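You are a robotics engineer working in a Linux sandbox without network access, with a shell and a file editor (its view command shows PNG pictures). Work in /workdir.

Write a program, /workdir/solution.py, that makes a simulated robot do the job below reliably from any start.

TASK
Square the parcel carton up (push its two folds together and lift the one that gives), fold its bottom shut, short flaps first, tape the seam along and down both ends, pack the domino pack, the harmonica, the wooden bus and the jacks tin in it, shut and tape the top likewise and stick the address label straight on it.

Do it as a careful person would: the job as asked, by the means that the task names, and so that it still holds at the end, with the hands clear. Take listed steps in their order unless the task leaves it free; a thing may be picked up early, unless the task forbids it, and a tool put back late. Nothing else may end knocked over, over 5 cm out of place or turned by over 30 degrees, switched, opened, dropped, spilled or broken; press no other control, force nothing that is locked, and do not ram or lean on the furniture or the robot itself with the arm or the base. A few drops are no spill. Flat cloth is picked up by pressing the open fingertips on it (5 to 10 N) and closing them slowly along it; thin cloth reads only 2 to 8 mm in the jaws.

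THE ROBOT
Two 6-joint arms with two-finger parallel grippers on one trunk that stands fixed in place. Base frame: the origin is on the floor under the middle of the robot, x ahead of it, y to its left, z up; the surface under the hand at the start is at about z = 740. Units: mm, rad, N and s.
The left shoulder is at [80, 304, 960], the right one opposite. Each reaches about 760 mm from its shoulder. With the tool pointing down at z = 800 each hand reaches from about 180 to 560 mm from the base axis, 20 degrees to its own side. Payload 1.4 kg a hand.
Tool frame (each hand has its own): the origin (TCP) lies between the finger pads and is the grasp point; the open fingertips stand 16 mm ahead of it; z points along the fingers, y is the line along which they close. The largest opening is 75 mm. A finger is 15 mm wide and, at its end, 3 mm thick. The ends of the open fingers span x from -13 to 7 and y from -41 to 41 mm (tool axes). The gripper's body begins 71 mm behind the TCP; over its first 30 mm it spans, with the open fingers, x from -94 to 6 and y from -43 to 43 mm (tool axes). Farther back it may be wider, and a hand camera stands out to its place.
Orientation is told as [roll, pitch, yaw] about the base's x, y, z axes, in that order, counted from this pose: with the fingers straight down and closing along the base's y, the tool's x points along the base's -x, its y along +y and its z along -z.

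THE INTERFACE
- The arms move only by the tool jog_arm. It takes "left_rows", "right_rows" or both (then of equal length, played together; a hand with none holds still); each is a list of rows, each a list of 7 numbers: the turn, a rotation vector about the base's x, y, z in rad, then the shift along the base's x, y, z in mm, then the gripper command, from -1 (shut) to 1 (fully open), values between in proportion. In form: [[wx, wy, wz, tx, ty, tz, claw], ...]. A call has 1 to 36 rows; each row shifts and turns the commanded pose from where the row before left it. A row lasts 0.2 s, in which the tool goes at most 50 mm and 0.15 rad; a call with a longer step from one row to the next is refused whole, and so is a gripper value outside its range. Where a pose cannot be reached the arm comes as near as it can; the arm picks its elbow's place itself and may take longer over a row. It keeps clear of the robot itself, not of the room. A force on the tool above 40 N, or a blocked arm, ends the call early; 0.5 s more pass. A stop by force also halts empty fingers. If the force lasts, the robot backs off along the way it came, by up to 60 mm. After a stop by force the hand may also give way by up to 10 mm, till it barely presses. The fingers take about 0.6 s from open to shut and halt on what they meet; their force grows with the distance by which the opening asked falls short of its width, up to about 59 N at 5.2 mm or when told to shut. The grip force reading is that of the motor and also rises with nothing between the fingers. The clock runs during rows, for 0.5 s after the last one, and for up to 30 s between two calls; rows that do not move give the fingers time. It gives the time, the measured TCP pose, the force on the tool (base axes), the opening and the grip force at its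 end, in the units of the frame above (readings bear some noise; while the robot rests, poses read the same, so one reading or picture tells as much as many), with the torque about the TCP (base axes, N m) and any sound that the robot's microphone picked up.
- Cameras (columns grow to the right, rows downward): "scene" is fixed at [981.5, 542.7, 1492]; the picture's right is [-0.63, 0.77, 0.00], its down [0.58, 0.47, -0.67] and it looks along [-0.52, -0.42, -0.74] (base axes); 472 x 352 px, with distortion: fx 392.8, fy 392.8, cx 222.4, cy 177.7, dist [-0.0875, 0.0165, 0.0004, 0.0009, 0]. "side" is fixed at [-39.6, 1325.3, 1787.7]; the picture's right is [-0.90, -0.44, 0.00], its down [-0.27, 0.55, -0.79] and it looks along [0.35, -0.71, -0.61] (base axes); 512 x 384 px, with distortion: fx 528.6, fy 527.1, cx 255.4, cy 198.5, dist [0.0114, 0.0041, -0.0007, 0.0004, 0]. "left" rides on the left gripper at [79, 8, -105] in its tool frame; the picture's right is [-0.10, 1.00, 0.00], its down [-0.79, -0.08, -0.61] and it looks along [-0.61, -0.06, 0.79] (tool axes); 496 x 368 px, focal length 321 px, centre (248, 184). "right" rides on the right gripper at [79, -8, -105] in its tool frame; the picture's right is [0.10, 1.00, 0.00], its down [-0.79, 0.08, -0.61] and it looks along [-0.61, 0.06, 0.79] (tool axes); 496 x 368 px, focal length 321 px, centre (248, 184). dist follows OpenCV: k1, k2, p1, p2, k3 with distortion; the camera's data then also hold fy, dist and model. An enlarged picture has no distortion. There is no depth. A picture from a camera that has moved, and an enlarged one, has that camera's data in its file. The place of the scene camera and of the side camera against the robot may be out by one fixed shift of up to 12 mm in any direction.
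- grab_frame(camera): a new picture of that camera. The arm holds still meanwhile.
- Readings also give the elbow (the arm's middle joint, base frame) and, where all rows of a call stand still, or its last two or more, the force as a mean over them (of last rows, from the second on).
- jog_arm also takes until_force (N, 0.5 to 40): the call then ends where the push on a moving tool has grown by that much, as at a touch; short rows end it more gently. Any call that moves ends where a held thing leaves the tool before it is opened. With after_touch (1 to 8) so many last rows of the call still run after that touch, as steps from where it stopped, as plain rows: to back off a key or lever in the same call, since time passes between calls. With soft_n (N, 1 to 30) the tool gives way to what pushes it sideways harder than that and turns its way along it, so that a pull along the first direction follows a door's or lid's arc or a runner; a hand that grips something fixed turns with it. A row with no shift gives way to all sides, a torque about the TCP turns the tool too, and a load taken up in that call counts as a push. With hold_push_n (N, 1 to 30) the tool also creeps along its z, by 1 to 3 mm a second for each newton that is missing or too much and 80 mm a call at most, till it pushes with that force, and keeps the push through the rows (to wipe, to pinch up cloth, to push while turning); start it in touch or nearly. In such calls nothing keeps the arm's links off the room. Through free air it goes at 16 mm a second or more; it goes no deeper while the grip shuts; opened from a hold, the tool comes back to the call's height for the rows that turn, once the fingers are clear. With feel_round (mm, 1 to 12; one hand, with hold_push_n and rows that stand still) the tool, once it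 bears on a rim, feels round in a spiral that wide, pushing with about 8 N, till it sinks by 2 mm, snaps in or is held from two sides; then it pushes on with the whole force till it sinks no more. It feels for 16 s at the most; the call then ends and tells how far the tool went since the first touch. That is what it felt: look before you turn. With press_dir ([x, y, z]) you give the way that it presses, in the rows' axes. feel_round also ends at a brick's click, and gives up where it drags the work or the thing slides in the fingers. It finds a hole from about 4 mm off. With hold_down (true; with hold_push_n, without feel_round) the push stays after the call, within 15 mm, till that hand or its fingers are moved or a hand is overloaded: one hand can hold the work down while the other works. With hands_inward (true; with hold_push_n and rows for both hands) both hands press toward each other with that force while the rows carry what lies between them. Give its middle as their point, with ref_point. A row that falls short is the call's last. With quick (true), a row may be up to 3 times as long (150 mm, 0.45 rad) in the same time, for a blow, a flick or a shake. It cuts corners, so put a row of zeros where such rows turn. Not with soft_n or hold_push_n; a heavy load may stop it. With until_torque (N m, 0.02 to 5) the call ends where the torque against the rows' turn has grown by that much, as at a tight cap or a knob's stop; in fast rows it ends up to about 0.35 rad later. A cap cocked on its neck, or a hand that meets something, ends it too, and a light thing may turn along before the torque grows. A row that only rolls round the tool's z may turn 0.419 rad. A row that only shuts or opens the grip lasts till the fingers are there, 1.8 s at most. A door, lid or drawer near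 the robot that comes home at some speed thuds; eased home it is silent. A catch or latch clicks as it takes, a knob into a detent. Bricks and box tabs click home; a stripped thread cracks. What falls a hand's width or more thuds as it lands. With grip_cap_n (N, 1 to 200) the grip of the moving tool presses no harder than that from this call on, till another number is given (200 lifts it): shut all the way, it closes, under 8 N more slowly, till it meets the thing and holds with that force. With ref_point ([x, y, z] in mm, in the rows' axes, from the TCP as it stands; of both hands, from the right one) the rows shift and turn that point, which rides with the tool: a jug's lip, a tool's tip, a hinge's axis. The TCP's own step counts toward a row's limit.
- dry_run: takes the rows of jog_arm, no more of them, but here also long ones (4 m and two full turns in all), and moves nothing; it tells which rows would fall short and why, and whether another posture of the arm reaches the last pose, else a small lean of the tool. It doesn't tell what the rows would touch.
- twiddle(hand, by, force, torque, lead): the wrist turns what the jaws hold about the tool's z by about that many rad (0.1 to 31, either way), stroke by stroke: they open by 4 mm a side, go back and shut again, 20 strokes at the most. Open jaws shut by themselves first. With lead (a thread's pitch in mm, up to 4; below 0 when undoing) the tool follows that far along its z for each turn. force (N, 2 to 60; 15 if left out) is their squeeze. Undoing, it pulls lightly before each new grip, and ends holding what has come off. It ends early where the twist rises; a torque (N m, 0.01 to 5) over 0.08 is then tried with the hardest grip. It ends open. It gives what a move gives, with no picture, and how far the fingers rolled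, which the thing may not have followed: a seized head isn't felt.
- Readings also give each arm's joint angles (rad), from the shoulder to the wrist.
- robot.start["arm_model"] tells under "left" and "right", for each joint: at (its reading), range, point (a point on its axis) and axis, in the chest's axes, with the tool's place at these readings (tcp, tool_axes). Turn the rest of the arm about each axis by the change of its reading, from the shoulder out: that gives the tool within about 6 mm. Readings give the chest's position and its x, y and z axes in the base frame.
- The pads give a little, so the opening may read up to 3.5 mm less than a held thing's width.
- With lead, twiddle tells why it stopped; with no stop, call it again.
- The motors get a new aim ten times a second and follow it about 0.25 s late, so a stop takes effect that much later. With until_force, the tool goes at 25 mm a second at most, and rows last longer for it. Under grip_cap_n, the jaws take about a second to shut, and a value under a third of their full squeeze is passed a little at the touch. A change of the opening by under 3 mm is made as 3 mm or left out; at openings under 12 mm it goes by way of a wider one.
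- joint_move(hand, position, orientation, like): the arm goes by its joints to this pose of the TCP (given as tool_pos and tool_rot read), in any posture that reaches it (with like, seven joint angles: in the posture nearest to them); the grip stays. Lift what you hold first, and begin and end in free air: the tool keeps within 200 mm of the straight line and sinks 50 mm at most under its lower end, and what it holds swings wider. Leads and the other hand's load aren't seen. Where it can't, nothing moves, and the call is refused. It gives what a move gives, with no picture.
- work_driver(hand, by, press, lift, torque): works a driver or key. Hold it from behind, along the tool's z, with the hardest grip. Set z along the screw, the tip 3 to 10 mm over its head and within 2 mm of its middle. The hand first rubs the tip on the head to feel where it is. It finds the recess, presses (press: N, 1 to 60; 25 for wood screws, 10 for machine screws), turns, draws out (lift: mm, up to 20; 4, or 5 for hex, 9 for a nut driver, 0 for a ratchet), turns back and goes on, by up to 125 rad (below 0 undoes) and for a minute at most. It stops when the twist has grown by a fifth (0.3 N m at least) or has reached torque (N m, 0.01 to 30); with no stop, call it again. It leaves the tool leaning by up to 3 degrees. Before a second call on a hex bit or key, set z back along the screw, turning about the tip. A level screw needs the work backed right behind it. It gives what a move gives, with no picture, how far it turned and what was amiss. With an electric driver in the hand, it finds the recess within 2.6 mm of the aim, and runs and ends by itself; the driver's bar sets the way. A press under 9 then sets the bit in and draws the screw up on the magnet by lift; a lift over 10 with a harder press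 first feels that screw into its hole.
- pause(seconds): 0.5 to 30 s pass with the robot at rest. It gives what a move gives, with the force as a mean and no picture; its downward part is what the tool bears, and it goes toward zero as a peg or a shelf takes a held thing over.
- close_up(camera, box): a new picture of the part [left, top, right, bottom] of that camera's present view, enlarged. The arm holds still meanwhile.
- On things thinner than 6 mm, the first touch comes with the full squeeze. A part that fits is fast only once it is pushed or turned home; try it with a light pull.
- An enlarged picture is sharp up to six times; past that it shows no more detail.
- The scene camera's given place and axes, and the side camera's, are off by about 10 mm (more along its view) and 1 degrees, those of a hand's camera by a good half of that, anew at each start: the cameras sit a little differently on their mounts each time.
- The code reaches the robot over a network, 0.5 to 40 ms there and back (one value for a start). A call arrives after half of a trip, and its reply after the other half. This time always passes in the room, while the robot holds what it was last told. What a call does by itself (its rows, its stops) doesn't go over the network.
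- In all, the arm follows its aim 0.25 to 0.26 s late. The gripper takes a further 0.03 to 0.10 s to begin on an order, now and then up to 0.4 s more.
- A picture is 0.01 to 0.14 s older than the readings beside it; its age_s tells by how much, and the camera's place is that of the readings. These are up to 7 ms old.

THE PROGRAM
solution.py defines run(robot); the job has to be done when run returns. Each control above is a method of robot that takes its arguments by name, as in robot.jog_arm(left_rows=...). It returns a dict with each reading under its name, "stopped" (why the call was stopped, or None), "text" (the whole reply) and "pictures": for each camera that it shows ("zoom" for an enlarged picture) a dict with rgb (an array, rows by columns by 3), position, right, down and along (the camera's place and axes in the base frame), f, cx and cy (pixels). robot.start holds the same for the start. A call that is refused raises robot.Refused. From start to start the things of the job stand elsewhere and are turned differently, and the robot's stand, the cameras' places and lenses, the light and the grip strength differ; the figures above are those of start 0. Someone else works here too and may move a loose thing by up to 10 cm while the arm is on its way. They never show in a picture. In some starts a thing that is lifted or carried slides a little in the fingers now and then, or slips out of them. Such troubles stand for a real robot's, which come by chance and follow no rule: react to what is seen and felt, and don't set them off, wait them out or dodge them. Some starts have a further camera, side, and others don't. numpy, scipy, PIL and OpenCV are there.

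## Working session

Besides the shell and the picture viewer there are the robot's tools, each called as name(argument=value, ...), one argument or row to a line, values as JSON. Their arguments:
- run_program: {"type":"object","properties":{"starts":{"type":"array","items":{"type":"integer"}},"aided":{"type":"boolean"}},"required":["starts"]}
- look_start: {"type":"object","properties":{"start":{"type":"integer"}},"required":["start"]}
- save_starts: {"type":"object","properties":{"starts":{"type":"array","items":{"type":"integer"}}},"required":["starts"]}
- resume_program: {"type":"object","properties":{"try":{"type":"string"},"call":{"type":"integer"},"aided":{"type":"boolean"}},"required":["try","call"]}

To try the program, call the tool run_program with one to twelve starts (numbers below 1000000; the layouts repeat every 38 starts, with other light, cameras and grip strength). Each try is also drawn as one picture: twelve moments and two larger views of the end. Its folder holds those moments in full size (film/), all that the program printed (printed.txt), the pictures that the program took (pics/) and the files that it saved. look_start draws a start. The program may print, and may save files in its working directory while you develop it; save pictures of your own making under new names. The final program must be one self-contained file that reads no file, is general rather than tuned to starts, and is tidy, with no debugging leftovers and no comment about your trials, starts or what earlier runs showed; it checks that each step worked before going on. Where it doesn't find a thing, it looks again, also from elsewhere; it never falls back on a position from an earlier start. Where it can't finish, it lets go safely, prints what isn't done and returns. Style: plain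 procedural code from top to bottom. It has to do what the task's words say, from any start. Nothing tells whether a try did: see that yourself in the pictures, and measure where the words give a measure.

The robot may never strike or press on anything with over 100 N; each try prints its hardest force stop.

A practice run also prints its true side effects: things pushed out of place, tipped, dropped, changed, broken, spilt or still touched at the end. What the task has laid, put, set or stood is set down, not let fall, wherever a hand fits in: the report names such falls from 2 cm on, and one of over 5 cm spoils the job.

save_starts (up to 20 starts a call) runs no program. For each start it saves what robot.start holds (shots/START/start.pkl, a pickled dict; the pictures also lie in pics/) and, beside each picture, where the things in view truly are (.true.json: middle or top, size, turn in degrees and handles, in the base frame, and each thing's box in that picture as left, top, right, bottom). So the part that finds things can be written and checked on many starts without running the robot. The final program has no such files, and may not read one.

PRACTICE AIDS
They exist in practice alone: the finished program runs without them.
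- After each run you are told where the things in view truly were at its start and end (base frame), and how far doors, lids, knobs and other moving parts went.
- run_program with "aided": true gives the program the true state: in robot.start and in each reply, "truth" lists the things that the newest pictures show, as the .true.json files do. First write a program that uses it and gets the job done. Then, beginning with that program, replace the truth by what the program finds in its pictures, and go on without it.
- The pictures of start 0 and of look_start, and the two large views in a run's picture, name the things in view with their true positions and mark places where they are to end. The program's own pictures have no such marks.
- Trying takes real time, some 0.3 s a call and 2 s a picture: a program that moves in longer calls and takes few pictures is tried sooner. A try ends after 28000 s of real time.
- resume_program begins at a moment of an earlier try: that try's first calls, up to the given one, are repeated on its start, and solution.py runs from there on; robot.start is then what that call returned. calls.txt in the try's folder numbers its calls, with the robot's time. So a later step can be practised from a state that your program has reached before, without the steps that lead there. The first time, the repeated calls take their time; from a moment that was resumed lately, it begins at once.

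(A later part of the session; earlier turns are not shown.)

run_program(
  starts=[52,72,50,46,40,67,45,71],
  aided=true,
)

```text
start 52: the program ran to its end; ended at 678 s after 244 calls; force stops 0; side effects: none; picture: runs/091_start52/film.png
truly, at the start (base frame, mm): parcel carton middle [353.0, 120.0, 751.0], turned -91.0 degrees; domino pack middle [242.0, 479.0, 763.0], turned -151.0 degrees; parcel carton inside top [313.0, 121.0, 827.0], turned -91.0 degrees; harmonica middle [219.0, 308.0, 759.0], turned -77.0 degrees; wooden bus middle [288.0, -402.0, 764.0], turned 35.0 degrees; jacks tin middle [335.0, 373.0, 763.0], turned -4.0 degrees; address label middle [426.0, 354.0, 824.0], turned -91.0 degrees; parcel carton back bottom flap middle [266.0, -28.0, 760.0], turned to 0.0 degrees (shut 90.0, open 0.0); parcel carton back wall middle [349.0, -30.0, 760.0], turned to 178.0 degrees (shut 90.0, open 0.0); packing board middle [351.0, 45.0, 744.0], turned -91.0 degrees; parcel carton front bottom flap middle [269.0, 122.0, 751.0], turned to 0.0 degrees (shut 90.0, open 0.0); parcel carton left bottom flap middle [274.0, 157.0, 757.0], turned to 0.0 degrees (shut 90.0, open 0.0); parcel carton back top flap middle [433.0, -32.0, 760.0], turned to 0.0 degrees (shut 90.0, open 0.0); parcel carton left wall middle [354.0, 155.0, 757.0], turned to 2.0 degrees (shut 90.0, open 0.0); label feeder middle [459.0, 353.0, 786.0], turned -91.0 degrees; parcel carton front top flap middle [437.0, 118.0, 751.0], turned to 0.0 degrees (shut 90.0, open 0.0)
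truly, at the end (base frame, mm): parcel carton middle [325.0, 100.0, 870.0], turned -156.0 degrees; domino pack middle [242.0, 479.0, 763.0], turned -151.0 degrees; parcel carton inside top [357.0, 30.0, 910.0], turned -156.0 degrees; harmonica middle [219.0, 309.0, 759.0], turned -77.0 degrees; wooden bus middle [288.0, -402.0, 764.0], turned 35.0 degrees; jacks tin middle [335.0, 373.0, 763.0], turned -4.0 degrees; address label middle [427.0, 356.0, 824.0], turned -92.0 degrees; parcel carton front bottom flap middle [341.0, 65.0, 916.0], turned to 90.3 degrees (shut 90.0, open 0.0); parcel carton right bottom flap middle [287.0, -3.0, 911.0], turned to 92.1 degrees (shut 90.0, open 0.0); parcel carton back bottom flap middle [367.0, -8.0, 916.0], turned to 90.4 degrees (shut 90.0, open 0.0); parcel carton left bottom flap middle [421.0, 60.0, 912.0], turned to 91.1 degrees (shut 90.0, open 0.0); parcel carton right wall middle [252.0, -17.0, 870.0], turned to 87.6 degrees (shut 90.0, open 0.0); parcel carton back wall middle [383.0, -43.0, 870.0], turned to 92.4 degrees (shut 90.0, open 0.0); parcel carton left wall middle [456.0, 74.0, 870.0], turned to 87.6 degrees (shut 90.0, open 0.0); parcel carton front top flap middle [326.0, 99.0, 787.0], turned to 2.3 degrees (shut 90.0, open 0.0); parcel carton right top flap middle [252.0, -17.0, 791.0], turned to 0.0 degrees (shut 90.0, open 0.0)
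truly, parts that move: parcel carton back bottom flap turns from 90 (shut) to 0 (open) degrees: 0 at the start, -8.8 to 90.4 on the way, 90.4 at the end; parcel carton back wall turns from 90 (shut) to 0 (open) degrees: 178 at the start, 48.8 to 178 on the way, 92.4 at the end; parcel carton front bottom flap turns from 90 (shut) to 0 (open) degrees: 0 at the start, -2.2 to 90.4 on the way, 90.3 at the end; parcel carton left bottom flap turns from 90 (shut) to 0 (open) degrees: 0 at the start, -0.8 to 153.3 on the way, 91.1 at the end; parcel carton back top flap turns from 90 (shut) to 0 (open) degrees: 0 at the start, -3.2 to 4.1 on the way, -1.5 at the end; parcel carton left wall turns from 90 (shut) to 0 (open) degrees: 2 at the start, 2 to 131.2 on the way, 87.6 at the end; parcel carton front top flap turns from 90 (shut) to 0 (open) degrees: 0 at the start, 0 to 6.2 on the way, 2.3 at the end; parcel carton left top flap turns from 90 (shut) to 0 (open) degrees: 0 at the start, 0 to 0 on the way, 0 at the end
[165] Could not tape the bottom: the right hand cannot reach [ 492.  -81. 1063.]
[208] Could not tape the bottom: the right hand cannot reach [ 174.  -76. 1052.]
[235] Could not tape the bottom: a pose is out of reach
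FAILED tape the bottom

start 72: the program ran to its end; ended at 1333 s after 479 calls; force stops 0; side effects: none; picture: runs/091_start72/film.png
truly, at the start (base frame, mm): parcel carton middle [515.0, 4.0, 751.0], turned -90.0 degrees; domino pack middle [377.0, 316.0, 763.0], turned -138.0 degrees; parcel carton inside top [476.0, 4.0, 827.0], turned -90.0 degrees; harmonica middle [385.0, 179.0, 759.0], turned -77.0 degrees; wooden bus middle [547.0, -499.0, 764.0], turned 2.0 degrees; jacks tin middle [474.0, 209.0, 763.0], turned -80.0 degrees; address label middle [582.0, 239.0, 824.0], turned -90.0 degrees; parcel carton back bottom flap middle [432.0, -146.0, 760.0], turned to 0.0 degrees (shut 90.0, open 0.0); parcel carton front bottom flap middle [431.0, 4.0, 751.0], turned to 0.0 degrees (shut 90.0, open 0.0); parcel carton right bottom flap middle [436.0, -181.0, 753.0], turned to -0.0 degrees (shut 90.0, open 0.0); parcel carton left bottom flap middle [435.0, 39.0, 757.0], turned to 0.0 degrees (shut 90.0, open 0.0); teal painting shirt middle [481.0, 529.0, 772.0], its own corners (two of the hem, then the upper outer ends) [[396.0, 515.0, 742.0], [473.0, 533.0, 741.0], [529.0, 431.0, 741.0], [424.0, 603.0, 741.0]], the middle of its top edge [571.0, 502.0, 742.0], 20% lying open; parcel carton back wall middle [516.0, -146.0, 760.0], turned to 178.0 degrees (shut 90.0, open 0.0); packing board middle [516.0, -71.0, 744.0], turned -90.0 degrees; parcel carton left wall middle [515.0, 39.0, 757.0], turned to 2.0 degrees (shut 90.0, open 0.0); parcel carton back top flap middle [600.0, -146.0, 760.0], turned to 0.0 degrees (shut 90.0, open 0.0)
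truly, at the end (base frame, mm): parcel carton middle [350.0, -27.0, 796.0], turned 89.0 degrees; domino pack middle [429.0, -19.0, 770.0], turned -89.0 degrees; parcel carton inside top [427.0, -29.0, 757.0], turned 89.0 degrees; harmonica middle [474.0, -20.0, 766.0], turned -92.0 degrees; wooden bus middle [384.0, -22.0, 768.0], turned 90.0 degrees; jacks tin middle [427.0, -19.0, 798.0], turned 34.0 degrees; address label middle [583.0, 239.0, 824.0], turned -90.0 degrees; parcel carton front top flap middle [350.0, -27.0, 880.0], turned to 0.3 degrees (shut 90.0, open 0.0); parcel carton right top flap middle [430.0, 48.0, 835.0], turned to 95.2 degrees (shut 90.0, open 0.0); parcel carton left top flap middle [424.0, -99.0, 835.0], turned to 95.4 degrees (shut 90.0, open 0.0); parcel carton back top flap middle [504.0, -24.0, 880.0], turned to 0.2 degrees (shut 90.0, open 0.0); parcel carton right wall middle [429.0, 86.0, 796.0], turned to 87.4 degrees (shut 90.0, open 0.0); parcel carton left wall middle [425.0, -137.0, 796.0], turned to 87.4 degrees (shut 90.0, open 0.0); parcel carton right bottom flap middle [430.0, 48.0, 755.0], turned to 89.8 degrees (shut 90.0, open 0.0); parcel carton left bottom flap middle [424.0, -99.0, 755.0], turned to 89.8 degrees (shut 90.0, open 0.0); parcel carton back wall middle [504.0, -24.0, 796.0], turned to 92.6 degrees (shut 90.0, open 0.0)
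truly, parts that move: parcel carton back bottom flap turns from 90 (shut) to 0 (open) degrees: 0 at the start, -4.2 to 90.4 on the way, 90.1 at the end; parcel carton front bottom flap turns from 90 (shut) to 0 (open) degrees: 0 at the start, -0.5 to 90.4 on the way, 90.1 at the end; parcel carton right bottom flap turns from 90 (shut) to 0 (open) degrees: -0 at the start, -0 to 155 on the way, 89.8 at the end; parcel carton left bottom flap turns from 90 (shut) to 0 (open) degrees: 0 at the start, -1 to 156.4 on the way, 89.8 at the end; parcel carton back wall turns from 90 (shut) to 0 (open) degrees: 178 at the start, 49.7 to 178 on the way, 92.6 at the end; parcel carton left wall turns from 90 (shut) to 0 (open) degrees: 2 at the start, 2 to 130.3 on the way, 87.4 at the end; parcel carton back top flap turns from 90 (shut) to 0 (open) degrees: 0 at the start, -1.7 to 4.3 on the way, 0.2 at the end; parcel carton left top flap turns from 90 (shut) to 0 (open) degrees: 0 at the start, 0 to 156.7 on the way, 95.4 at the end
[46] Could not raise the fold: the left hand cannot reach [521.  41. 775.]
[155] Could not tape the bottom: stopped in row 1 (right hand): the held thing left the tool; the commanded pose is now the measured one
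[197] Could not tape the bottom: the right hand cannot reach [ 139. -110. 1043.]
[368] Could not pack the jacks tin: stopped in row 18 (left hand): the held thing left the tool; the commanded pose is now the measured 
[375] Could not free the left hand: the jacks tin has slipped from the fingers
[436] Could not fold the top's short flaps: a short flap has sprung back
[453] Could not fold the top's short flaps: a short flap has sprung back
[470] Could not fold the top's short flaps: a short flap has sprung back
FAILED fold the top's short flaps

start 50: the program ran to its end; ended at 426 s after 140 calls; force stops 0; side effects: none; picture: runs/091_start50/film.png
truly, at the start (base frame, mm): parcel carton middle [422.0, 154.0, 751.0], turned -92.0 degrees; domino pack middle [306.0, 440.0, 763.0], turned -8.0 degrees; parcel carton inside top [382.0, 156.0, 827.0], turned -92.0 degrees; harmonica middle [291.0, 337.0, 759.0], turned -143.0 degrees; wooden bus middle [488.0, -358.0, 764.0], turned -6.0 degrees; jacks tin middle [413.0, 374.0, 763.0], turned -158.0 degrees; address label middle [497.0, 387.0, 824.0], turned -92.0 degrees; parcel carton back bottom flap middle [333.0, 7.0, 760.0], turned to 0.0 degrees (shut 90.0, open 0.0); parcel carton back wall middle [417.0, 5.0, 760.0], turned to 178.0 degrees (shut 90.0, open 0.0); parcel carton front bottom flap middle [338.0, 157.0, 751.0], turned to 0.0 degrees (shut 90.0, open 0.0); packing board middle [419.0, 79.0, 744.0], turned -92.0 degrees; parcel carton left bottom flap middle [343.0, 192.0, 757.0], turned to 0.0 degrees (shut 90.0, open 0.0); parcel carton left wall middle [423.0, 190.0, 757.0], turned to 2.0 degrees (shut 90.0, open 0.0); parcel carton back top flap middle [501.0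, 2.0, 760.0], turned to 0.0 degrees (shut 90.0, open 0.0); teal painting shirt middle [381.0, 679.0, 772.0], its own corners (two of the hem, then the upper outer ends) [[296.0, 665.0, 742.0], [373.0, 683.0, 741.0], [429.0, 581.0, 741.0], [324.0, 753.0, 741.0]], the middle of its top edge [471.0, 652.0, 742.0], 20% lying open; parcel carton front top flap middle [505.0, 152.0, 751.0], turned to 0.0 degrees (shut 90.0, open 0.0)
truly, at the end (base frame, mm): parcel carton middle [345.0, 13.0, 870.0], turned -91.0 degrees; domino pack middle [307.0, 440.0, 763.0], turned -8.0 degrees; parcel carton inside top [422.0, 12.0, 910.0], turned -91.0 degrees; harmonica middle [291.0, 337.0, 759.0], turned -143.0 degrees; wooden bus middle [488.0, -358.0, 764.0], turned -6.0 degrees; jacks tin middle [414.0, 374.0, 763.0], turned -158.0 degrees; address label middle [497.0, 387.0, 824.0], turned -92.0 degrees; parcel carton front bottom flap middle [345.0, 13.0, 954.0], turned to -0.0 degrees (shut 90.0, open 0.0); parcel carton left bottom flap middle [425.0, 88.0, 909.0], turned to 95.5 degrees (shut 90.0, open 0.0); parcel carton right bottom flap middle [420.0, -60.0, 909.0], turned to 94.8 degrees (shut 90.0, open 0.0); parcel carton left wall middle [424.0, 126.0, 870.0], turned to 91.6 degrees (shut 90.0, open 0.0); parcel carton right wall middle [421.0, -98.0, 870.0], turned to 91.6 degrees (shut 90.0, open 0.0); parcel carton back bottom flap middle [501.0, 15.0, 954.0], turned to -3.0 degrees (shut 90.0, open 0.0); parcel carton left top flap middle [424.0, 126.0, 791.0], turned to 0.0 degrees (shut 90.0, open 0.0); parcel carton back wall middle [499.0, 15.0, 870.0], turned to 88.4 degrees (shut 90.0, open 0.0); parcel carton right top flap middle [421.0, -98.0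, 791.0], turned to 0.0 degrees (shut 90.0, open 0.0)
truly, parts that move: parcel carton back bottom flap turns from 90 (shut) to 0 (open) degrees: 0 at the start, -5.1 to 0.2 on the way, -3 at the end; parcel carton back wall turns from 90 (shut) to 0 (open) degrees: 178 at the start, 48.5 to 178 on the way, 88.4 at the end; parcel carton front bottom flap turns from 90 (shut) to 0 (open) degrees: 0 at the start, -0.5 to 0 on the way, -0 at the end; parcel carton left bottom flap turns from 90 (shut) to 0 (open) degrees: 0 at the start, -1 to 156.8 on the way, 95.5 at the end; parcel carton left wall turns from 90 (shut) to 0 (open) degrees: 2 at the start, 2 to 131.5 on the way, 91.6 at the end; parcel carton back top flap turns from 90 (shut) to 0 (open) degrees: 0 at the start, 0 to 0.5 on the way, 0.5 at the end; parcel carton front top flap turns from 90 (shut) to 0 (open) degrees: 0 at the start, -0.8 to 1 on the way, -0.8 at the end; parcel carton left top flap turns from 90 (shut) to 0 (open) degrees: 0 at the start, 0 to 0 on the way, 0 at the end
[99] Could not fold the bottom's short flaps: a short flap has sprung back
[115] Could not fold the bottom's short flaps: a short flap has sprung back
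[131] Could not fold the bottom's short flaps: a short flap has sprung back
FAILED fold the bottom's short flaps

start 46: the program ran to its end; ended at 981 s after 348 calls; force stops 0; side effects: none; picture: runs/091_start46/film.png
truly, at the start (base frame, mm): parcel carton middle [460.0, 7.0, 751.0], turned -91.0 degrees; domino pack middle [360.0, 336.0, 763.0], turned -15.0 degrees; parcel carton inside top [420.0, 7.0, 827.0], turned -91.0 degrees; harmonica middle [304.0, 18.0, 759.0], turned 97.0 degrees; wooden bus middle [570.0, -515.0, 764.0], turned -41.0 degrees; jacks tin middle [476.0, 356.0, 763.0], turned 163.0 degrees; address label middle [533.0, 240.0, 824.0], turned -91.0 degrees; parcel carton back bottom flap middle [373.0, -141.0, 760.0], turned to 0.0 degrees (shut 90.0, open 0.0); parcel carton front bottom flap middle [376.0, 8.0, 751.0], turned to 0.0 degrees (shut 90.0, open 0.0); parcel carton left bottom flap middle [381.0, 43.0, 757.0], turned to 0.0 degrees (shut 90.0, open 0.0); parcel carton back wall middle [456.0, -143.0, 760.0], turned to 178.0 degrees (shut 90.0, open 0.0); packing board middle [458.0, -68.0, 744.0], turned -91.0 degrees; parcel carton left wall middle [461.0, 42.0, 757.0], turned to 2.0 degrees (shut 90.0, open 0.0); parcel carton back top flap middle [540.0, -145.0, 760.0], turned to 0.0 degrees (shut 90.0, open 0.0); parcel carton front top flap middle [544.0, 5.0, 751.0], turned to 0.0 degrees (shut 90.0, open 0.0); parcel carton left top flap middle [540.0, 40.0, 757.0], turned to 0.0 degrees (shut 90.0, open 0.0)
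truly, at the end (base frame, mm): parcel carton middle [356.0, -27.0, 796.0], turned 88.0 degrees; domino pack middle [437.0, -22.0, 770.0], turned 89.0 degrees; parcel carton inside top [433.0, -29.0, 757.0], turned 88.0 degrees; harmonica middle [480.0, -21.0, 766.0], turned -90.0 degrees; wooden bus middle [390.0, -28.0, 768.0], turned 87.0 degrees; jacks tin middle [437.0, -17.0, 798.0], turned 150.0 degrees; address label middle [533.0, 240.0, 824.0], turned -91.0 degrees; parcel carton front top flap middle [357.0, -27.0, 880.0], turned to 1.4 degrees (shut 90.0, open 0.0); parcel carton right top flap middle [436.0, 47.0, 835.0], turned to 95.3 degrees (shut 90.0, open 0.0); parcel carton left top flap middle [430.0, -101.0, 835.0], turned to 95.2 degrees (shut 90.0, open 0.0); parcel carton back top flap middle [510.0, -28.0, 880.0], turned to 0.1 degrees (shut 90.0, open 0.0); parcel carton right wall middle [436.0, 85.0, 796.0], turned to 88.6 degrees (shut 90.0, open 0.0); parcel carton left wall middle [430.0, -139.0, 796.0], turned to 88.6 degrees (shut 90.0, open 0.0); parcel carton right bottom flap middle [436.0, 46.0, 755.0], turned to 89.9 degrees (shut 90.0, open 0.0); parcel carton left bottom flap middle [430.0, -101.0, 755.0], turned to 89.9 degrees (shut 90.0, open 0.0); parcel carton back wall middle [510.0, -28.0, 796.0], turned to 91.4 degrees (shut 90.0, open 0.0)
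truly, parts that move: parcel carton back bottom flap turns from 90 (shut) to 0 (open) degrees: 0 at the start, -4.7 to 90.4 on the way, 90.2 at the end; parcel carton front bottom flap turns from 90 (shut) to 0 (open) degrees: 0 at the start, -0.7 to 90.5 on the way, 90.2 at the end; parcel carton left bottom flap turns from 90 (shut) to 0 (open) degrees: 0 at the start, -0.3 to 155.5 on the way, 89.9 at the end; parcel carton back wall turns from 90 (shut) to 0 (open) degrees: 178 at the start, 49.8 to 178 on the way, 91.4 at the end; parcel carton left wall turns from 90 (shut) to 0 (open) degrees: 2 at the start, 2 to 130.2 on the way, 88.6 at the end; parcel carton back top flap turns from 90 (shut) to 0 (open) degrees: 0 at the start, -0.5 to 3.9 on the way, 0.1 at the end; parcel carton front top flap turns from 90 (shut) to 0 (open) degrees: 0 at the start, -0.1 to 4 on the way, 1.4 at the end; parcel carton left top flap turns from 90 (shut) to 0 (open) degrees: 0 at the start, 0 to 156.3 on the way, 95.2 at the end
[305] Could not fold the top's short flaps: a short flap has sprung back
[322] Could not fold the top's short flaps: a short flap has sprung back
[339] Could not fold the top's short flaps: a short flap has sprung back
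FAILED fold the top's short flaps

start 40: the program ran to its end; ended at 207 s after 83 calls; force stops 0; side effects: none; picture: runs/091_start40/film.png
truly, at the start (base frame, mm): parcel carton middle [419.0, 5.0, 751.0], turned -89.0 degrees; domino pack middle [262.0, 297.0, 763.0], turned -21.0 degrees; parcel carton inside top [380.0, 4.0, 827.0], turned -89.0 degrees; harmonica middle [245.0, 158.0, 759.0], turned -58.0 degrees; wooden bus middle [367.0, -495.0, 764.0], turned 146.0 degrees; jacks tin middle [364.0, 254.0, 763.0], turned 39.0 degrees; address label middle [485.0, 241.0, 824.0], turned -89.0 degrees; parcel carton back bottom flap middle [337.0, -146.0, 760.0], turned to 0.0 degrees (shut 90.0, open 0.0); parcel carton front bottom flap middle [336.0, 4.0, 751.0], turned to 0.0 degrees (shut 90.0, open 0.0); parcel carton left bottom flap middle [339.0, 39.0, 757.0], turned to 0.0 degrees (shut 90.0, open 0.0); parcel carton back wall middle [421.0, -145.0, 760.0], turned to 178.0 degrees (shut 90.0, open 0.0); packing board middle [420.0, -70.0, 744.0], turned -89.0 degrees; parcel carton left wall middle [419.0, 40.0, 757.0], turned to 2.0 degrees (shut 90.0, open 0.0); label feeder middle [518.0, 241.0, 786.0], turned -89.0 degrees; parcel carton back top flap middle [505.0, -144.0, 760.0], turned to 0.0 degrees (shut 90.0, open 0.0); parcel carton front top flap middle [503.0, 6.0, 751.0], turned to 0.0 degrees (shut 90.0, open 0.0)
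truly, at the end (base frame, mm): domino pack middle [262.0, 297.0, 763.0], turned -21.0 degrees; parcel carton inside top [380.0, 4.0, 827.0], turned -89.0 degrees; harmonica middle [245.0, 158.0, 759.0], turned -58.0 degrees; wooden bus middle [367.0, -495.0, 764.0], turned 146.0 degrees; jacks tin middle [364.0, 254.0, 763.0], turned 39.0 degrees; address label middle [485.0, 241.0, 824.0], turned -89.0 degrees; parcel carton left bottom flap middle [339.0, 39.0, 757.0], turned to 0.0 degrees (shut 90.0, open 0.0); parcel carton back bottom flap middle [337.0, -146.0, 760.0], turned to 0.0 degrees (shut 90.0, open 0.0); parcel carton left wall middle [419.0, 40.0, 757.0], turned to 2.0 degrees (shut 90.0, open 0.0); parcel carton back wall middle [421.0, -145.0, 760.0], turned to 178.0 degrees (shut 90.0, open 0.0); parcel carton front bottom flap middle [336.0, 4.0, 751.0], turned to 0.0 degrees (shut 90.0, open 0.0); red tape gun middle [407.0, -371.0, 778.0], turned 3.0 degrees; parcel carton left top flap middle [499.0, 41.0, 757.0], turned to 0.0 degrees (shut 90.0, open 0.0); label feeder middle [518.0, 241.0, 786.0], turned -89.0 degrees; parcel carton back top flap middle [505.0, -144.0, 760.0], turned to 0.0 degrees (shut 90.0, open 0.0); parcel carton front top flap middle [503.0, 6.0, 751.0], turned to 0.0 degrees (shut 90.0, open 0.0)
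truly, parts that move: parcel carton back bottom flap turns from 90 (shut) to 0 (open) degrees: 0 at the start, 0 to 0 on the way, 0 at the end; parcel carton front bottom flap turns from 90 (shut) to 0 (open) degrees: 0 at the start, 0 to 0 on the way, 0 at the end; parcel carton left bottom flap turns from 90 (shut) to 0 (open) degrees: 0 at the start, 0 to 0 on the way, 0 at the end; parcel carton back wall turns from 90 (shut) to 0 (open) degrees: 178 at the start, 178 to 178 on the way, 178 at the end; parcel carton left wall turns from 90 (shut) to 0 (open) degrees: 2 at the start, 2 to 2 on the way, 2 at the end; parcel carton back top flap turns from 90 (shut) to 0 (open) degrees: 0 at the start, 0 to 0 on the way, 0 at the end; parcel carton front top flap turns from 90 (shut) to 0 (open) degrees: 0 at the start, 0 to 0 on the way, 0 at the end; parcel carton left top flap turns from 90 (shut) to 0 (open) degrees: 0 at the start, 0 to 0 on the way, 0 at the end
[40] Could not clear the board: the left hand cannot reach [632.  22. 864.]
[57] Could not clear the board: the left hand cannot reach [630.  21. 864.]
[74] Could not clear the board: the left hand cannot reach [630.  20. 864.]
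FAILED clear the board

start 67: the program ran to its end; ended at 720 s after 249 calls; force stops 0; side effects: none; picture: runs/091_start67/film.png
truly, at the start (base frame, mm): parcel carton middle [401.0, 2.0, 751.0], turned -90.0 degrees; domino pack middle [280.0, 343.0, 763.0], turned 138.0 degrees; parcel carton inside top [362.0, 2.0, 827.0], turned -90.0 degrees; harmonica middle [276.0, 143.0, 759.0], turned 8.0 degrees; wooden bus middle [451.0, -513.0, 764.0], turned -1.0 degrees; jacks tin middle [397.0, 240.0, 763.0], turned -90.0 degrees; address label middle [470.0, 237.0, 824.0], turned -90.0 degrees; label feeder middle [503.0, 237.0, 786.0], turned -90.0 degrees; parcel carton left bottom flap middle [322.0, 37.0, 757.0], turned to 0.0 degrees (shut 90.0, open 0.0); parcel carton left wall middle [402.0, 37.0, 757.0], turned to 2.0 degrees (shut 90.0, open 0.0); parcel carton back bottom flap middle [317.0, -148.0, 760.0], turned to 0.0 degrees (shut 90.0, open 0.0); parcel carton front bottom flap middle [318.0, 2.0, 751.0], turned to 0.0 degrees (shut 90.0, open 0.0); parcel carton left top flap middle [481.0, 37.0, 757.0], turned to 0.0 degrees (shut 90.0, open 0.0); parcel carton back wall middle [401.0, -148.0, 760.0], turned to 178.0 degrees (shut 90.0, open 0.0); parcel carton front top flap middle [485.0, 2.0, 751.0], turned to 0.0 degrees (shut 90.0, open 0.0); packing board middle [401.0, -73.0, 744.0], turned -90.0 degrees
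truly, at the end (base frame, mm): parcel carton middle [358.0, 48.0, 870.0], turned 151.0 degrees; domino pack middle [280.0, 343.0, 763.0], turned 138.0 degrees; parcel carton inside top [320.0, -19.0, 910.0], turned 151.0 degrees; harmonica middle [276.0, 143.0, 759.0], turned 8.0 degrees; wooden bus middle [452.0, -513.0, 764.0], turned -1.0 degrees; jacks tin middle [397.0, 240.0, 763.0], turned -90.0 degrees; address label middle [470.0, 237.0, 824.0], turned -90.0 degrees; parcel carton front bottom flap middle [343.0, 21.0, 939.0], turned to 53.3 degrees (shut 90.0, open 0.0); parcel carton right bottom flap middle [252.0, 18.0, 910.0], turned to 92.6 degrees (shut 90.0, open 0.0); parcel carton back bottom flap middle [292.0, -56.0, 939.0], turned to 53.3 degrees (shut 90.0, open 0.0); parcel carton right wall middle [220.0, 38.0, 870.0], turned to 87.6 degrees (shut 90.0, open 0.0); parcel carton back wall middle [277.0, -83.0, 870.0], turned to 92.4 degrees (shut 90.0, open 0.0); parcel carton left bottom flap middle [382.0, -53.0, 910.0], turned to 92.8 degrees (shut 90.0, open 0.0); parcel carton left wall middle [415.0, -73.0, 870.0], turned to 87.6 degrees (shut 90.0, open 0.0); parcel carton right top flap middle [220.0, 37.0, 791.0], turned to 0.5 degrees (shut 90.0, open 0.0); parcel carton front top flap middle [357.0, 46.0, 787.0], turned to 3.5 degrees (shut 90.0, open 0.0)
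truly, parts that move: parcel carton left bottom flap turns from 90 (shut) to 0 (open) degrees: 0 at the start, -1.1 to 156.2 on the way, 92.8 at the end; parcel carton left wall turns from 90 (shut) to 0 (open) degrees: 2 at the start, 2 to 131 on the way, 87.6 at the end; parcel carton back bottom flap turns from 90 (shut) to 0 (open) degrees: 0 at the start, -5.5 to 90.4 on the way, 53.3 at the end; parcel carton front bottom flap turns from 90 (shut) to 0 (open) degrees: 0 at the start, -0.6 to 90.4 on the way, 53.3 at the end; parcel carton left top flap turns from 90 (shut) to 0 (open) degrees: 0 at the start, 0 to 0 on the way, 0 at the end; parcel carton back wall turns from 90 (shut) to 0 (open) degrees: 178 at the start, 49 to 178 on the way, 92.4 at the end; parcel carton front top flap turns from 90 (shut) to 0 (open) degrees: 0 at the start, 0 to 5.9 on the way, 3.5 at the end; parcel carton back top flap turns from 90 (shut) to 0 (open) degrees: 0 at the start, -3.1 to 4 on the way, -0.8 at the end
[159] Could not tape the bottom: the tape gun cannot be taken
[200] Could not tape the bottom: the tape gun cannot be taken
[239] Could not tape the bottom: the tape gun cannot be taken
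FAILED tape the bottom

start 45: the program ran to its end; ended at 819 s after 279 calls; force stops 0; side effects: none; picture: runs/091_start45/film.png
truly, at the start (base frame, mm): parcel carton middle [490.0, 146.0, 751.0], turned -100.0 degrees; domino pack middle [393.0, 511.0, 763.0], turned -15.0 degrees; parcel carton inside top [451.0, 153.0, 827.0], turned -100.0 degrees; harmonica middle [372.0, 359.0, 759.0], turned 104.0 degrees; wooden bus middle [542.0, -334.0, 764.0], turned 3.0 degrees; jacks tin middle [494.0, 369.0, 763.0], turned -81.0 degrees; address label middle [572.0, 405.0, 824.0], turned -89.0 degrees; parcel carton back bottom flap middle [380.0, 14.0, 760.0], turned to 0.0 degrees (shut 90.0, open 0.0); parcel carton back wall middle [462.0, -1.0, 760.0], turned to 178.0 degrees (shut 90.0, open 0.0); parcel carton front bottom flap middle [407.0, 161.0, 751.0], turned to 0.0 degrees (shut 90.0, open 0.0); parcel carton left bottom flap middle [417.0, 195.0, 757.0], turned to 0.0 degrees (shut 90.0, open 0.0); packing board middle [507.0, 94.0, 744.0], turned -89.0 degrees; parcel carton back top flap middle [545.0, -16.0, 760.0], turned to 0.0 degrees (shut 90.0, open 0.0); parcel carton left wall middle [496.0, 181.0, 757.0], turned to 2.0 degrees (shut 90.0, open 0.0); red tape gun middle [494.0, -207.0, 778.0], turned 3.0 degrees; parcel carton front top flap middle [572.0, 131.0, 751.0], turned to 0.0 degrees (shut 90.0, open 0.0)
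truly, at the end (base frame, mm): parcel carton middle [382.0, 52.0, 870.0], turned -162.0 degrees; domino pack middle [394.0, 511.0, 763.0], turned -15.0 degrees; parcel carton inside top [406.0, -21.0, 910.0], turned -162.0 degrees; harmonica middle [372.0, 359.0, 759.0], turned 104.0 degrees; wooden bus middle [542.0, -334.0, 764.0], turned 3.0 degrees; jacks tin middle [494.0, 369.0, 763.0], turned -81.0 degrees; address label middle [572.0, 405.0, 824.0], turned -89.0 degrees; parcel carton right bottom flap middle [333.0, -46.0, 910.0], turned to 93.6 degrees (shut 90.0, open 0.0); parcel carton back bottom flap middle [412.0, -60.0, 916.0], turned to 90.4 degrees (shut 90.0, open 0.0); parcel carton front bottom flap middle [394.0, 16.0, 916.0], turned to 90.4 degrees (shut 90.0, open 0.0); parcel carton right wall middle [296.0, -57.0, 870.0], turned to 87.4 degrees (shut 90.0, open 0.0); parcel carton back wall middle [423.0, -96.0, 870.0], turned to 92.6 degrees (shut 90.0, open 0.0); parcel carton left bottom flap middle [472.0, 2.0, 911.0], turned to 92.1 degrees (shut 90.0, open 0.0); parcel carton left wall middle [509.0, 12.0, 870.0], turned to 87.4 degrees (shut 90.0, open 0.0); parcel carton right top flap middle [296.0, -57.0, 791.0], turned to 0.0 degrees (shut 90.0, open 0.0); parcel carton front top flap middle [382.0, 52.0, 787.0], turned to -0.9 degrees (shut 90.0, open 0.0)
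truly, parts that move: parcel carton back bottom flap turns from 90 (shut) to 0 (open) degrees: 0 at the start, -5.7 to 90.4 on the way, 90.4 at the end; parcel carton back wall turns from 90 (shut) to 0 (open) degrees: 178 at the start, 48.7 to 178 on the way, 92.6 at the end; parcel carton front bottom flap turns from 90 (shut) to 0 (open) degrees: 0 at the start, -0.4 to 90.4 on the way, 90.4 at the end; parcel carton left bottom flap turns from 90 (shut) to 0 (open) degrees: 0 at the start, -1.5 to 154.4 on the way, 92.1 at the end; parcel carton back top flap turns from 90 (shut) to 0 (open) degrees: 0 at the start, -2.6 to 4 on the way, 1.8 at the end; parcel carton left wall turns from 90 (shut) to 0 (open) degrees: 2 at the start, 2 to 131.3 on the way, 87.4 at the end; parcel carton front top flap turns from 90 (shut) to 0 (open) degrees: 0 at the start, -0.9 to 6.2 on the way, -0.9 at the end; parcel carton left top flap turns from 90 (shut) to 0 (open) degrees: 0 at the start, 0 to 0 on the way, 0 at the end
[166] Could not tape the bottom: the seam is not taped from end to end
[218] Could not tape the bottom: the seam is not taped from end to end
[270] Could not tape the bottom: the seam is not taped from end to end
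FAILED tape the bottom

start 71: the program ran to its end; ended at 706 s after 257 calls; force stops 0; side effects: parcel right is still touched; picture: runs/091_start71/film.png
truly, at the start (base frame, mm): parcel carton middle [512.0, 85.0, 751.0], turned -92.0 degrees; domino pack middle [406.0, 405.0, 763.0], turned -179.0 degrees; parcel carton inside top [473.0, 87.0, 827.0], turned -92.0 degrees; harmonica middle [397.0, 311.0, 759.0], turned 91.0 degrees; wooden bus middle [484.0, -413.0, 764.0], turned -119.0 degrees; jacks tin middle [501.0, 321.0, 763.0], turned 19.0 degrees; address label middle [612.0, 332.0, 824.0], turned -91.0 degrees; parcel carton back bottom flap middle [424.0, -62.0, 760.0], turned to 0.0 degrees (shut 90.0, open 0.0); parcel carton right bottom flap middle [427.0, -97.0, 753.0], turned to -0.0 degrees (shut 90.0, open 0.0); parcel carton front bottom flap middle [429.0, 88.0, 751.0], turned to 0.0 degrees (shut 90.0, open 0.0); parcel carton left bottom flap middle [434.0, 123.0, 757.0], turned to 0.0 degrees (shut 90.0, open 0.0); parcel carton back wall middle [508.0, -65.0, 760.0], turned to 178.0 degrees (shut 90.0, open 0.0); parcel carton right wall middle [506.0, -100.0, 753.0], turned to 2.0 degrees (shut 90.0, open 0.0); parcel carton left wall middle [513.0, 120.0, 757.0], turned to 2.0 degrees (shut 90.0, open 0.0); packing board middle [541.0, 23.0, 744.0], turned -91.0 degrees; parcel carton back top flap middle [591.0, -67.0, 760.0], turned to 0.0 degrees (shut 90.0, open 0.0)
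truly, at the end (base frame, mm): parcel carton middle [334.0, 48.0, 867.0], turned 148.0 degrees; domino pack middle [407.0, 406.0, 763.0], turned -179.0 degrees; parcel carton inside top [284.0, -18.0, 893.0], turned 148.0 degrees; harmonica middle [398.0, 312.0, 759.0], turned 91.0 degrees; wooden bus middle [485.0, -412.0, 764.0], turned -119.0 degrees; jacks tin middle [502.0, 322.0, 763.0], turned 19.0 degrees; address label middle [613.0, 332.0, 824.0], turned -91.0 degrees; parcel carton front bottom flap middle [297.0, 22.0, 927.0], turned to 53.4 degrees (shut 90.0, open 0.0); parcel carton back bottom flap middle [256.0, -64.0, 917.0], turned to 46.6 degrees (shut 90.0, open 0.0); parcel carton left bottom flap middle [346.0, -58.0, 914.0], turned to 92.2 degrees (shut 90.0, open 0.0); parcel carton right bottom flap middle [227.0, 19.0, 874.0], turned to 92.7 degrees (shut 90.0, open 0.0); parcel carton left wall middle [391.0, -76.0, 887.0], turned to 92.4 degrees (shut 90.0, open 0.0); parcel carton right wall middle [208.0, 36.0, 825.0], turned to 92.4 degrees (shut 90.0, open 0.0); parcel carton back wall middle [265.0, -88.0, 845.0], turned to 87.6 degrees (shut 90.0, open 0.0); parcel carton front top flap middle [358.0, 43.0, 787.0], turned to 8.0 degrees (shut 90.0, open 0.0); parcel carton left top flap middle [416.0, -77.0, 811.0], turned to 0.1 degrees (shut 90.0, open 0.0)
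truly, parts that move: parcel carton back bottom flap turns from 90 (shut) to 0 (open) degrees: 0 at the start, -5.2 to 90.4 on the way, 46.6 at the end; parcel carton right bottom flap turns from 90 (shut) to 0 (open) degrees: -0 at the start, -0.9 to 155.9 on the way, 92.7 at the end; parcel carton front bottom flap turns from 90 (shut) to 0 (open) degrees: 0 at the start, -0.6 to 90.5 on the way, 53.4 at the end; parcel carton left bottom flap turns from 90 (shut) to 0 (open) degrees: 0 at the start, -1.2 to 155.3 on the way, 92.2 at the end; parcel carton back wall turns from 90 (shut) to 0 (open) degrees: 178 at the start, 48.1 to 178 on the way, 87.6 at the end; parcel carton right wall turns from 90 (shut) to 0 (open) degrees: 2 at the start, 2 to 131.9 on the way, 92.4 at the end; parcel carton left wall turns from 90 (shut) to 0 (open) degrees: 2 at the start, 2 to 131.9 on the way, 92.4 at the end; parcel carton back top flap turns from 90 (shut) to 0 (open) degrees: 0 at the start, -2.1 to 4.1 on the way, -0.3 at the end
[155] Could not tape the bottom: the tape gun cannot be taken
[196] Could not tape the bottom: the tape gun cannot be taken
[212] Could not find the carton: the carton is not where or how it should be
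[247] Could not tape the bottom: the tape gun cannot be taken
FAILED tape the bottom
```

```bash
cd /workdir
for s in 50 46 72; do grep -B1 "short flap has" runs/091_start$s/log.txt | grep "carton q" | sed -E 's/\[\(.*\)\] //' | cut -c1-140 | head -2; done; echo 67; sed -n '/tape the bottom  /,$p' runs/091_start67/log.txt | cut -c1-130 | head -22; echo 71; grep "gun q" runs/091_start71/log.txt | head -4 | cut -c1-120; grep -A2 "gun q" runs/091_start71/log.txt | sed -n '5,8p' | cut -c1-200; echo 45; grep "seam\|heard\|roller" runs/091_start45/log.txt | head -16 | cut -c1-130
```

```text
[99] carton q0.82 on flaps [418.   12.6] 89.0 sh 92.7 fl [46. 55.  0.  0.] | err [3.6 3.2 0.2] 0.1 wz -1.00 TRUE sh 92.0 fl [92, 93, -3, 0]
[115] carton q0.82 on flaps [417.2  12.7] 89.0 sh 91.7 fl [58. 89. -2.  0.] | err [2.7 3.  0.2] 0.1 wz -1.00 TRUE sh 91.8 fl [95, 94, -3, 0]
[305] carton q0.84 on bottom [423.9 -25.7] 88.5 sh 90.0 fl [47. 42. -2.  1.] | err [ 1.5  2.5 -0. ] 0.6 wz 1.00 TRUE sh 88.6 fl [92, 94, 0, 
[322] carton q0.84 on bottom [424.2 -25.9] 88.4 sh 91.5 fl [49. 43. -1.  2.] | err [ 1.4  2.  -0.1] 0.2 wz 1.00 TRUE sh 88.6 fl [95, 95, 0, 
[436] carton q0.89 on bottom [426.3 -28.8] 88.9 sh 93.2 fl [46. 44. -1.  1.] | err [ 3.4  0.8 -0.1] 0.2 wz 1.00 TRUE sh 87.4 fl [94, 94, 0, 
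[453] carton q0.89 on bottom [425.2 -28.7] 88.6 sh 92.5 fl [57. 43. -2.  1.] | err [ 1.7  1.  -0.1] -0.3 wz 1.00 TRUE sh 87.4 fl [95, 95, 0,
67
=== [129] tape the bottom  t=371 real=480 cpu=29
  [130] r r [ 346. -389. 1052.] F[-2. -0. -2.] w74.5 
  [131] l l [ 365. -113. 1011.] F[-1.  3. -2.] w74.5 
  [132] l l [ 364. -118. 1010.] F[-1.  2. -1.] w74.5 
  [133] l l [ 371. -127.  933.] F[-1.  0.  7.] w74.5 
  [134] l l [ 367. -121.  914.] F[-1. -0. 18.] w74.2 
  [135] r r [ 354. -365.  928.] F[ 0.  1. -0.] w74.5 
[136] gun q0.84 at [ 387.8 -373.2] 1.7 err [3.1 0.4] -0.2 tilt 0
  [137] r r [ 360. -391.  826.] F[ 0.  0. -0.] w54.4 
  [138] r r [ 352. -391.  826.] F[ 2. -1. -0.] w54.4 
  [139] r r [ 352. -393.  812.] F[-0. -0.  1.] w54.4 
[140] gun q0.33 at [ 394.5 -372.8] 1.7 err [9.8 0.8] -0.1 tilt 0
  [141] r r [ 352. -393.  843.] F[ 0.  0. -1.] w54.4 
  [142] r r [ 332. -394.  923.] F[-0.  2. -0.] w74.5 
[143] gun q0.84 at [ 388.9 -372.5] 1.5 err [4.3 1.2] -0.3 tilt 0
  [144] r r [ 352. -388.  828.] F[ 1. -1. -0.] w54.4 
  [145] r r [ 354. -391.  812.] F[0. 0. 2.] w54.4 
[146] gun q0.30 at [ 394.8 -371.9] 1.7 err [10.2  1.8] -0.1 tilt 0
  [147] r r [ 355. -391.  844.] F[ 1. -0. -1.] w54.4 
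  [148] r r [ 334. -392.  920.] F[-0.  2. -1.] w74.5 
[149] gun q0.83 at [ 389.2 -372.5] 1.5 err [4.5 1.2] -0.3 tilt 0
  [150] r r [ 353. -391.  829.] F[ 1. -1.  0.] w54.4 
71
[126] gun q0.93 at [ 523.5 -276.5] 0.8 err [-2.2  2.2] -0.4 tilt 0
[130] gun q0.23 at [ 520.7 -279.7] 0.2 err [-5.1 -1. ] -1.0 tilt 0
[134] gun q0.91 at [ 523.1 -278. ] 0.5 err [-2.6  0.7] -0.7 tilt 0
[138] gun q0.23 at [ 518.3 -280.6] -0.2 err [-7.5 -1.9] -1.4 tilt 0
[130] gun q0.23 at [ 520.7 -279.7] 0.2 err [-5.1 -1. ] -1.0 tilt 0
  [131] r r [ 488. -296.  844.] F[-0.  1. -3.] w54.9 
  [132] r r [ 482. -293.  921.] F[-3.  0. -0.] w74.8 
--
45
[144] roller q0.00 along -122.1 side -4.1 up -42.7 psi 0.37 roll -0.02 yaw 0.02
  [145] r r [ 458.   27. 1101.] F[ 6.  2. -1.] w21.8  heard: rip
[145] roller q0.00 along -122.4 side -1.9 up -1.2 psi 0.44 roll -0.00 yaw 0.00
  [146] r r [ 377.    3. 1093.] F[2. 0. 5.] w21.8  heard: rip, rip
[146] roller q0.00 along -73.3 side -2.1 up 4.5 psi 0.64 roll -0.00 yaw -0.02
  [150] r r [ 184.  -51. 1074.] F[1. 1. 4.] w21.8  heard: rip, rip, rip
  [151] r r [ 160.  -64. 1046.] F[ 0. -0. -4.] w21.8  heard: snap
[151] roller q0.00 along 143.8 side 7.8 up -35.4 psi 0.70 roll 0.03 yaw -0.01
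[152] roller q0.00 along 119.2 side 5.4 up -42.5 psi 0.89 roll 0.03 yaw 0.00
[153] roller q0.00 along 149.6 side -4.8 up 41.3 psi 0.76 roll -0.00 yaw -0.02
[166] seam q-0.77 [-77. -20.  44.  77.]
!! [166] Could not tape the bottom: the seam is not taped from end to end tape:114 require:24
[196] roller q0.00 along -123.6 side -2.3 up -41.1 psi 0.38 roll -0.01 yaw 0.00
[197] roller q0.00 along -122.4 side -0.5 up -1.1 psi 0.44 roll -0.00 yaw -0.01
[198] roller q0.00 along -68.5 side -4.1 up 4.3 psi 0.62 roll -0.01 yaw -0.02
  [200] l l [397.  42. 923.] F[-4.  3.  4.] w0.0  heard: rip
```

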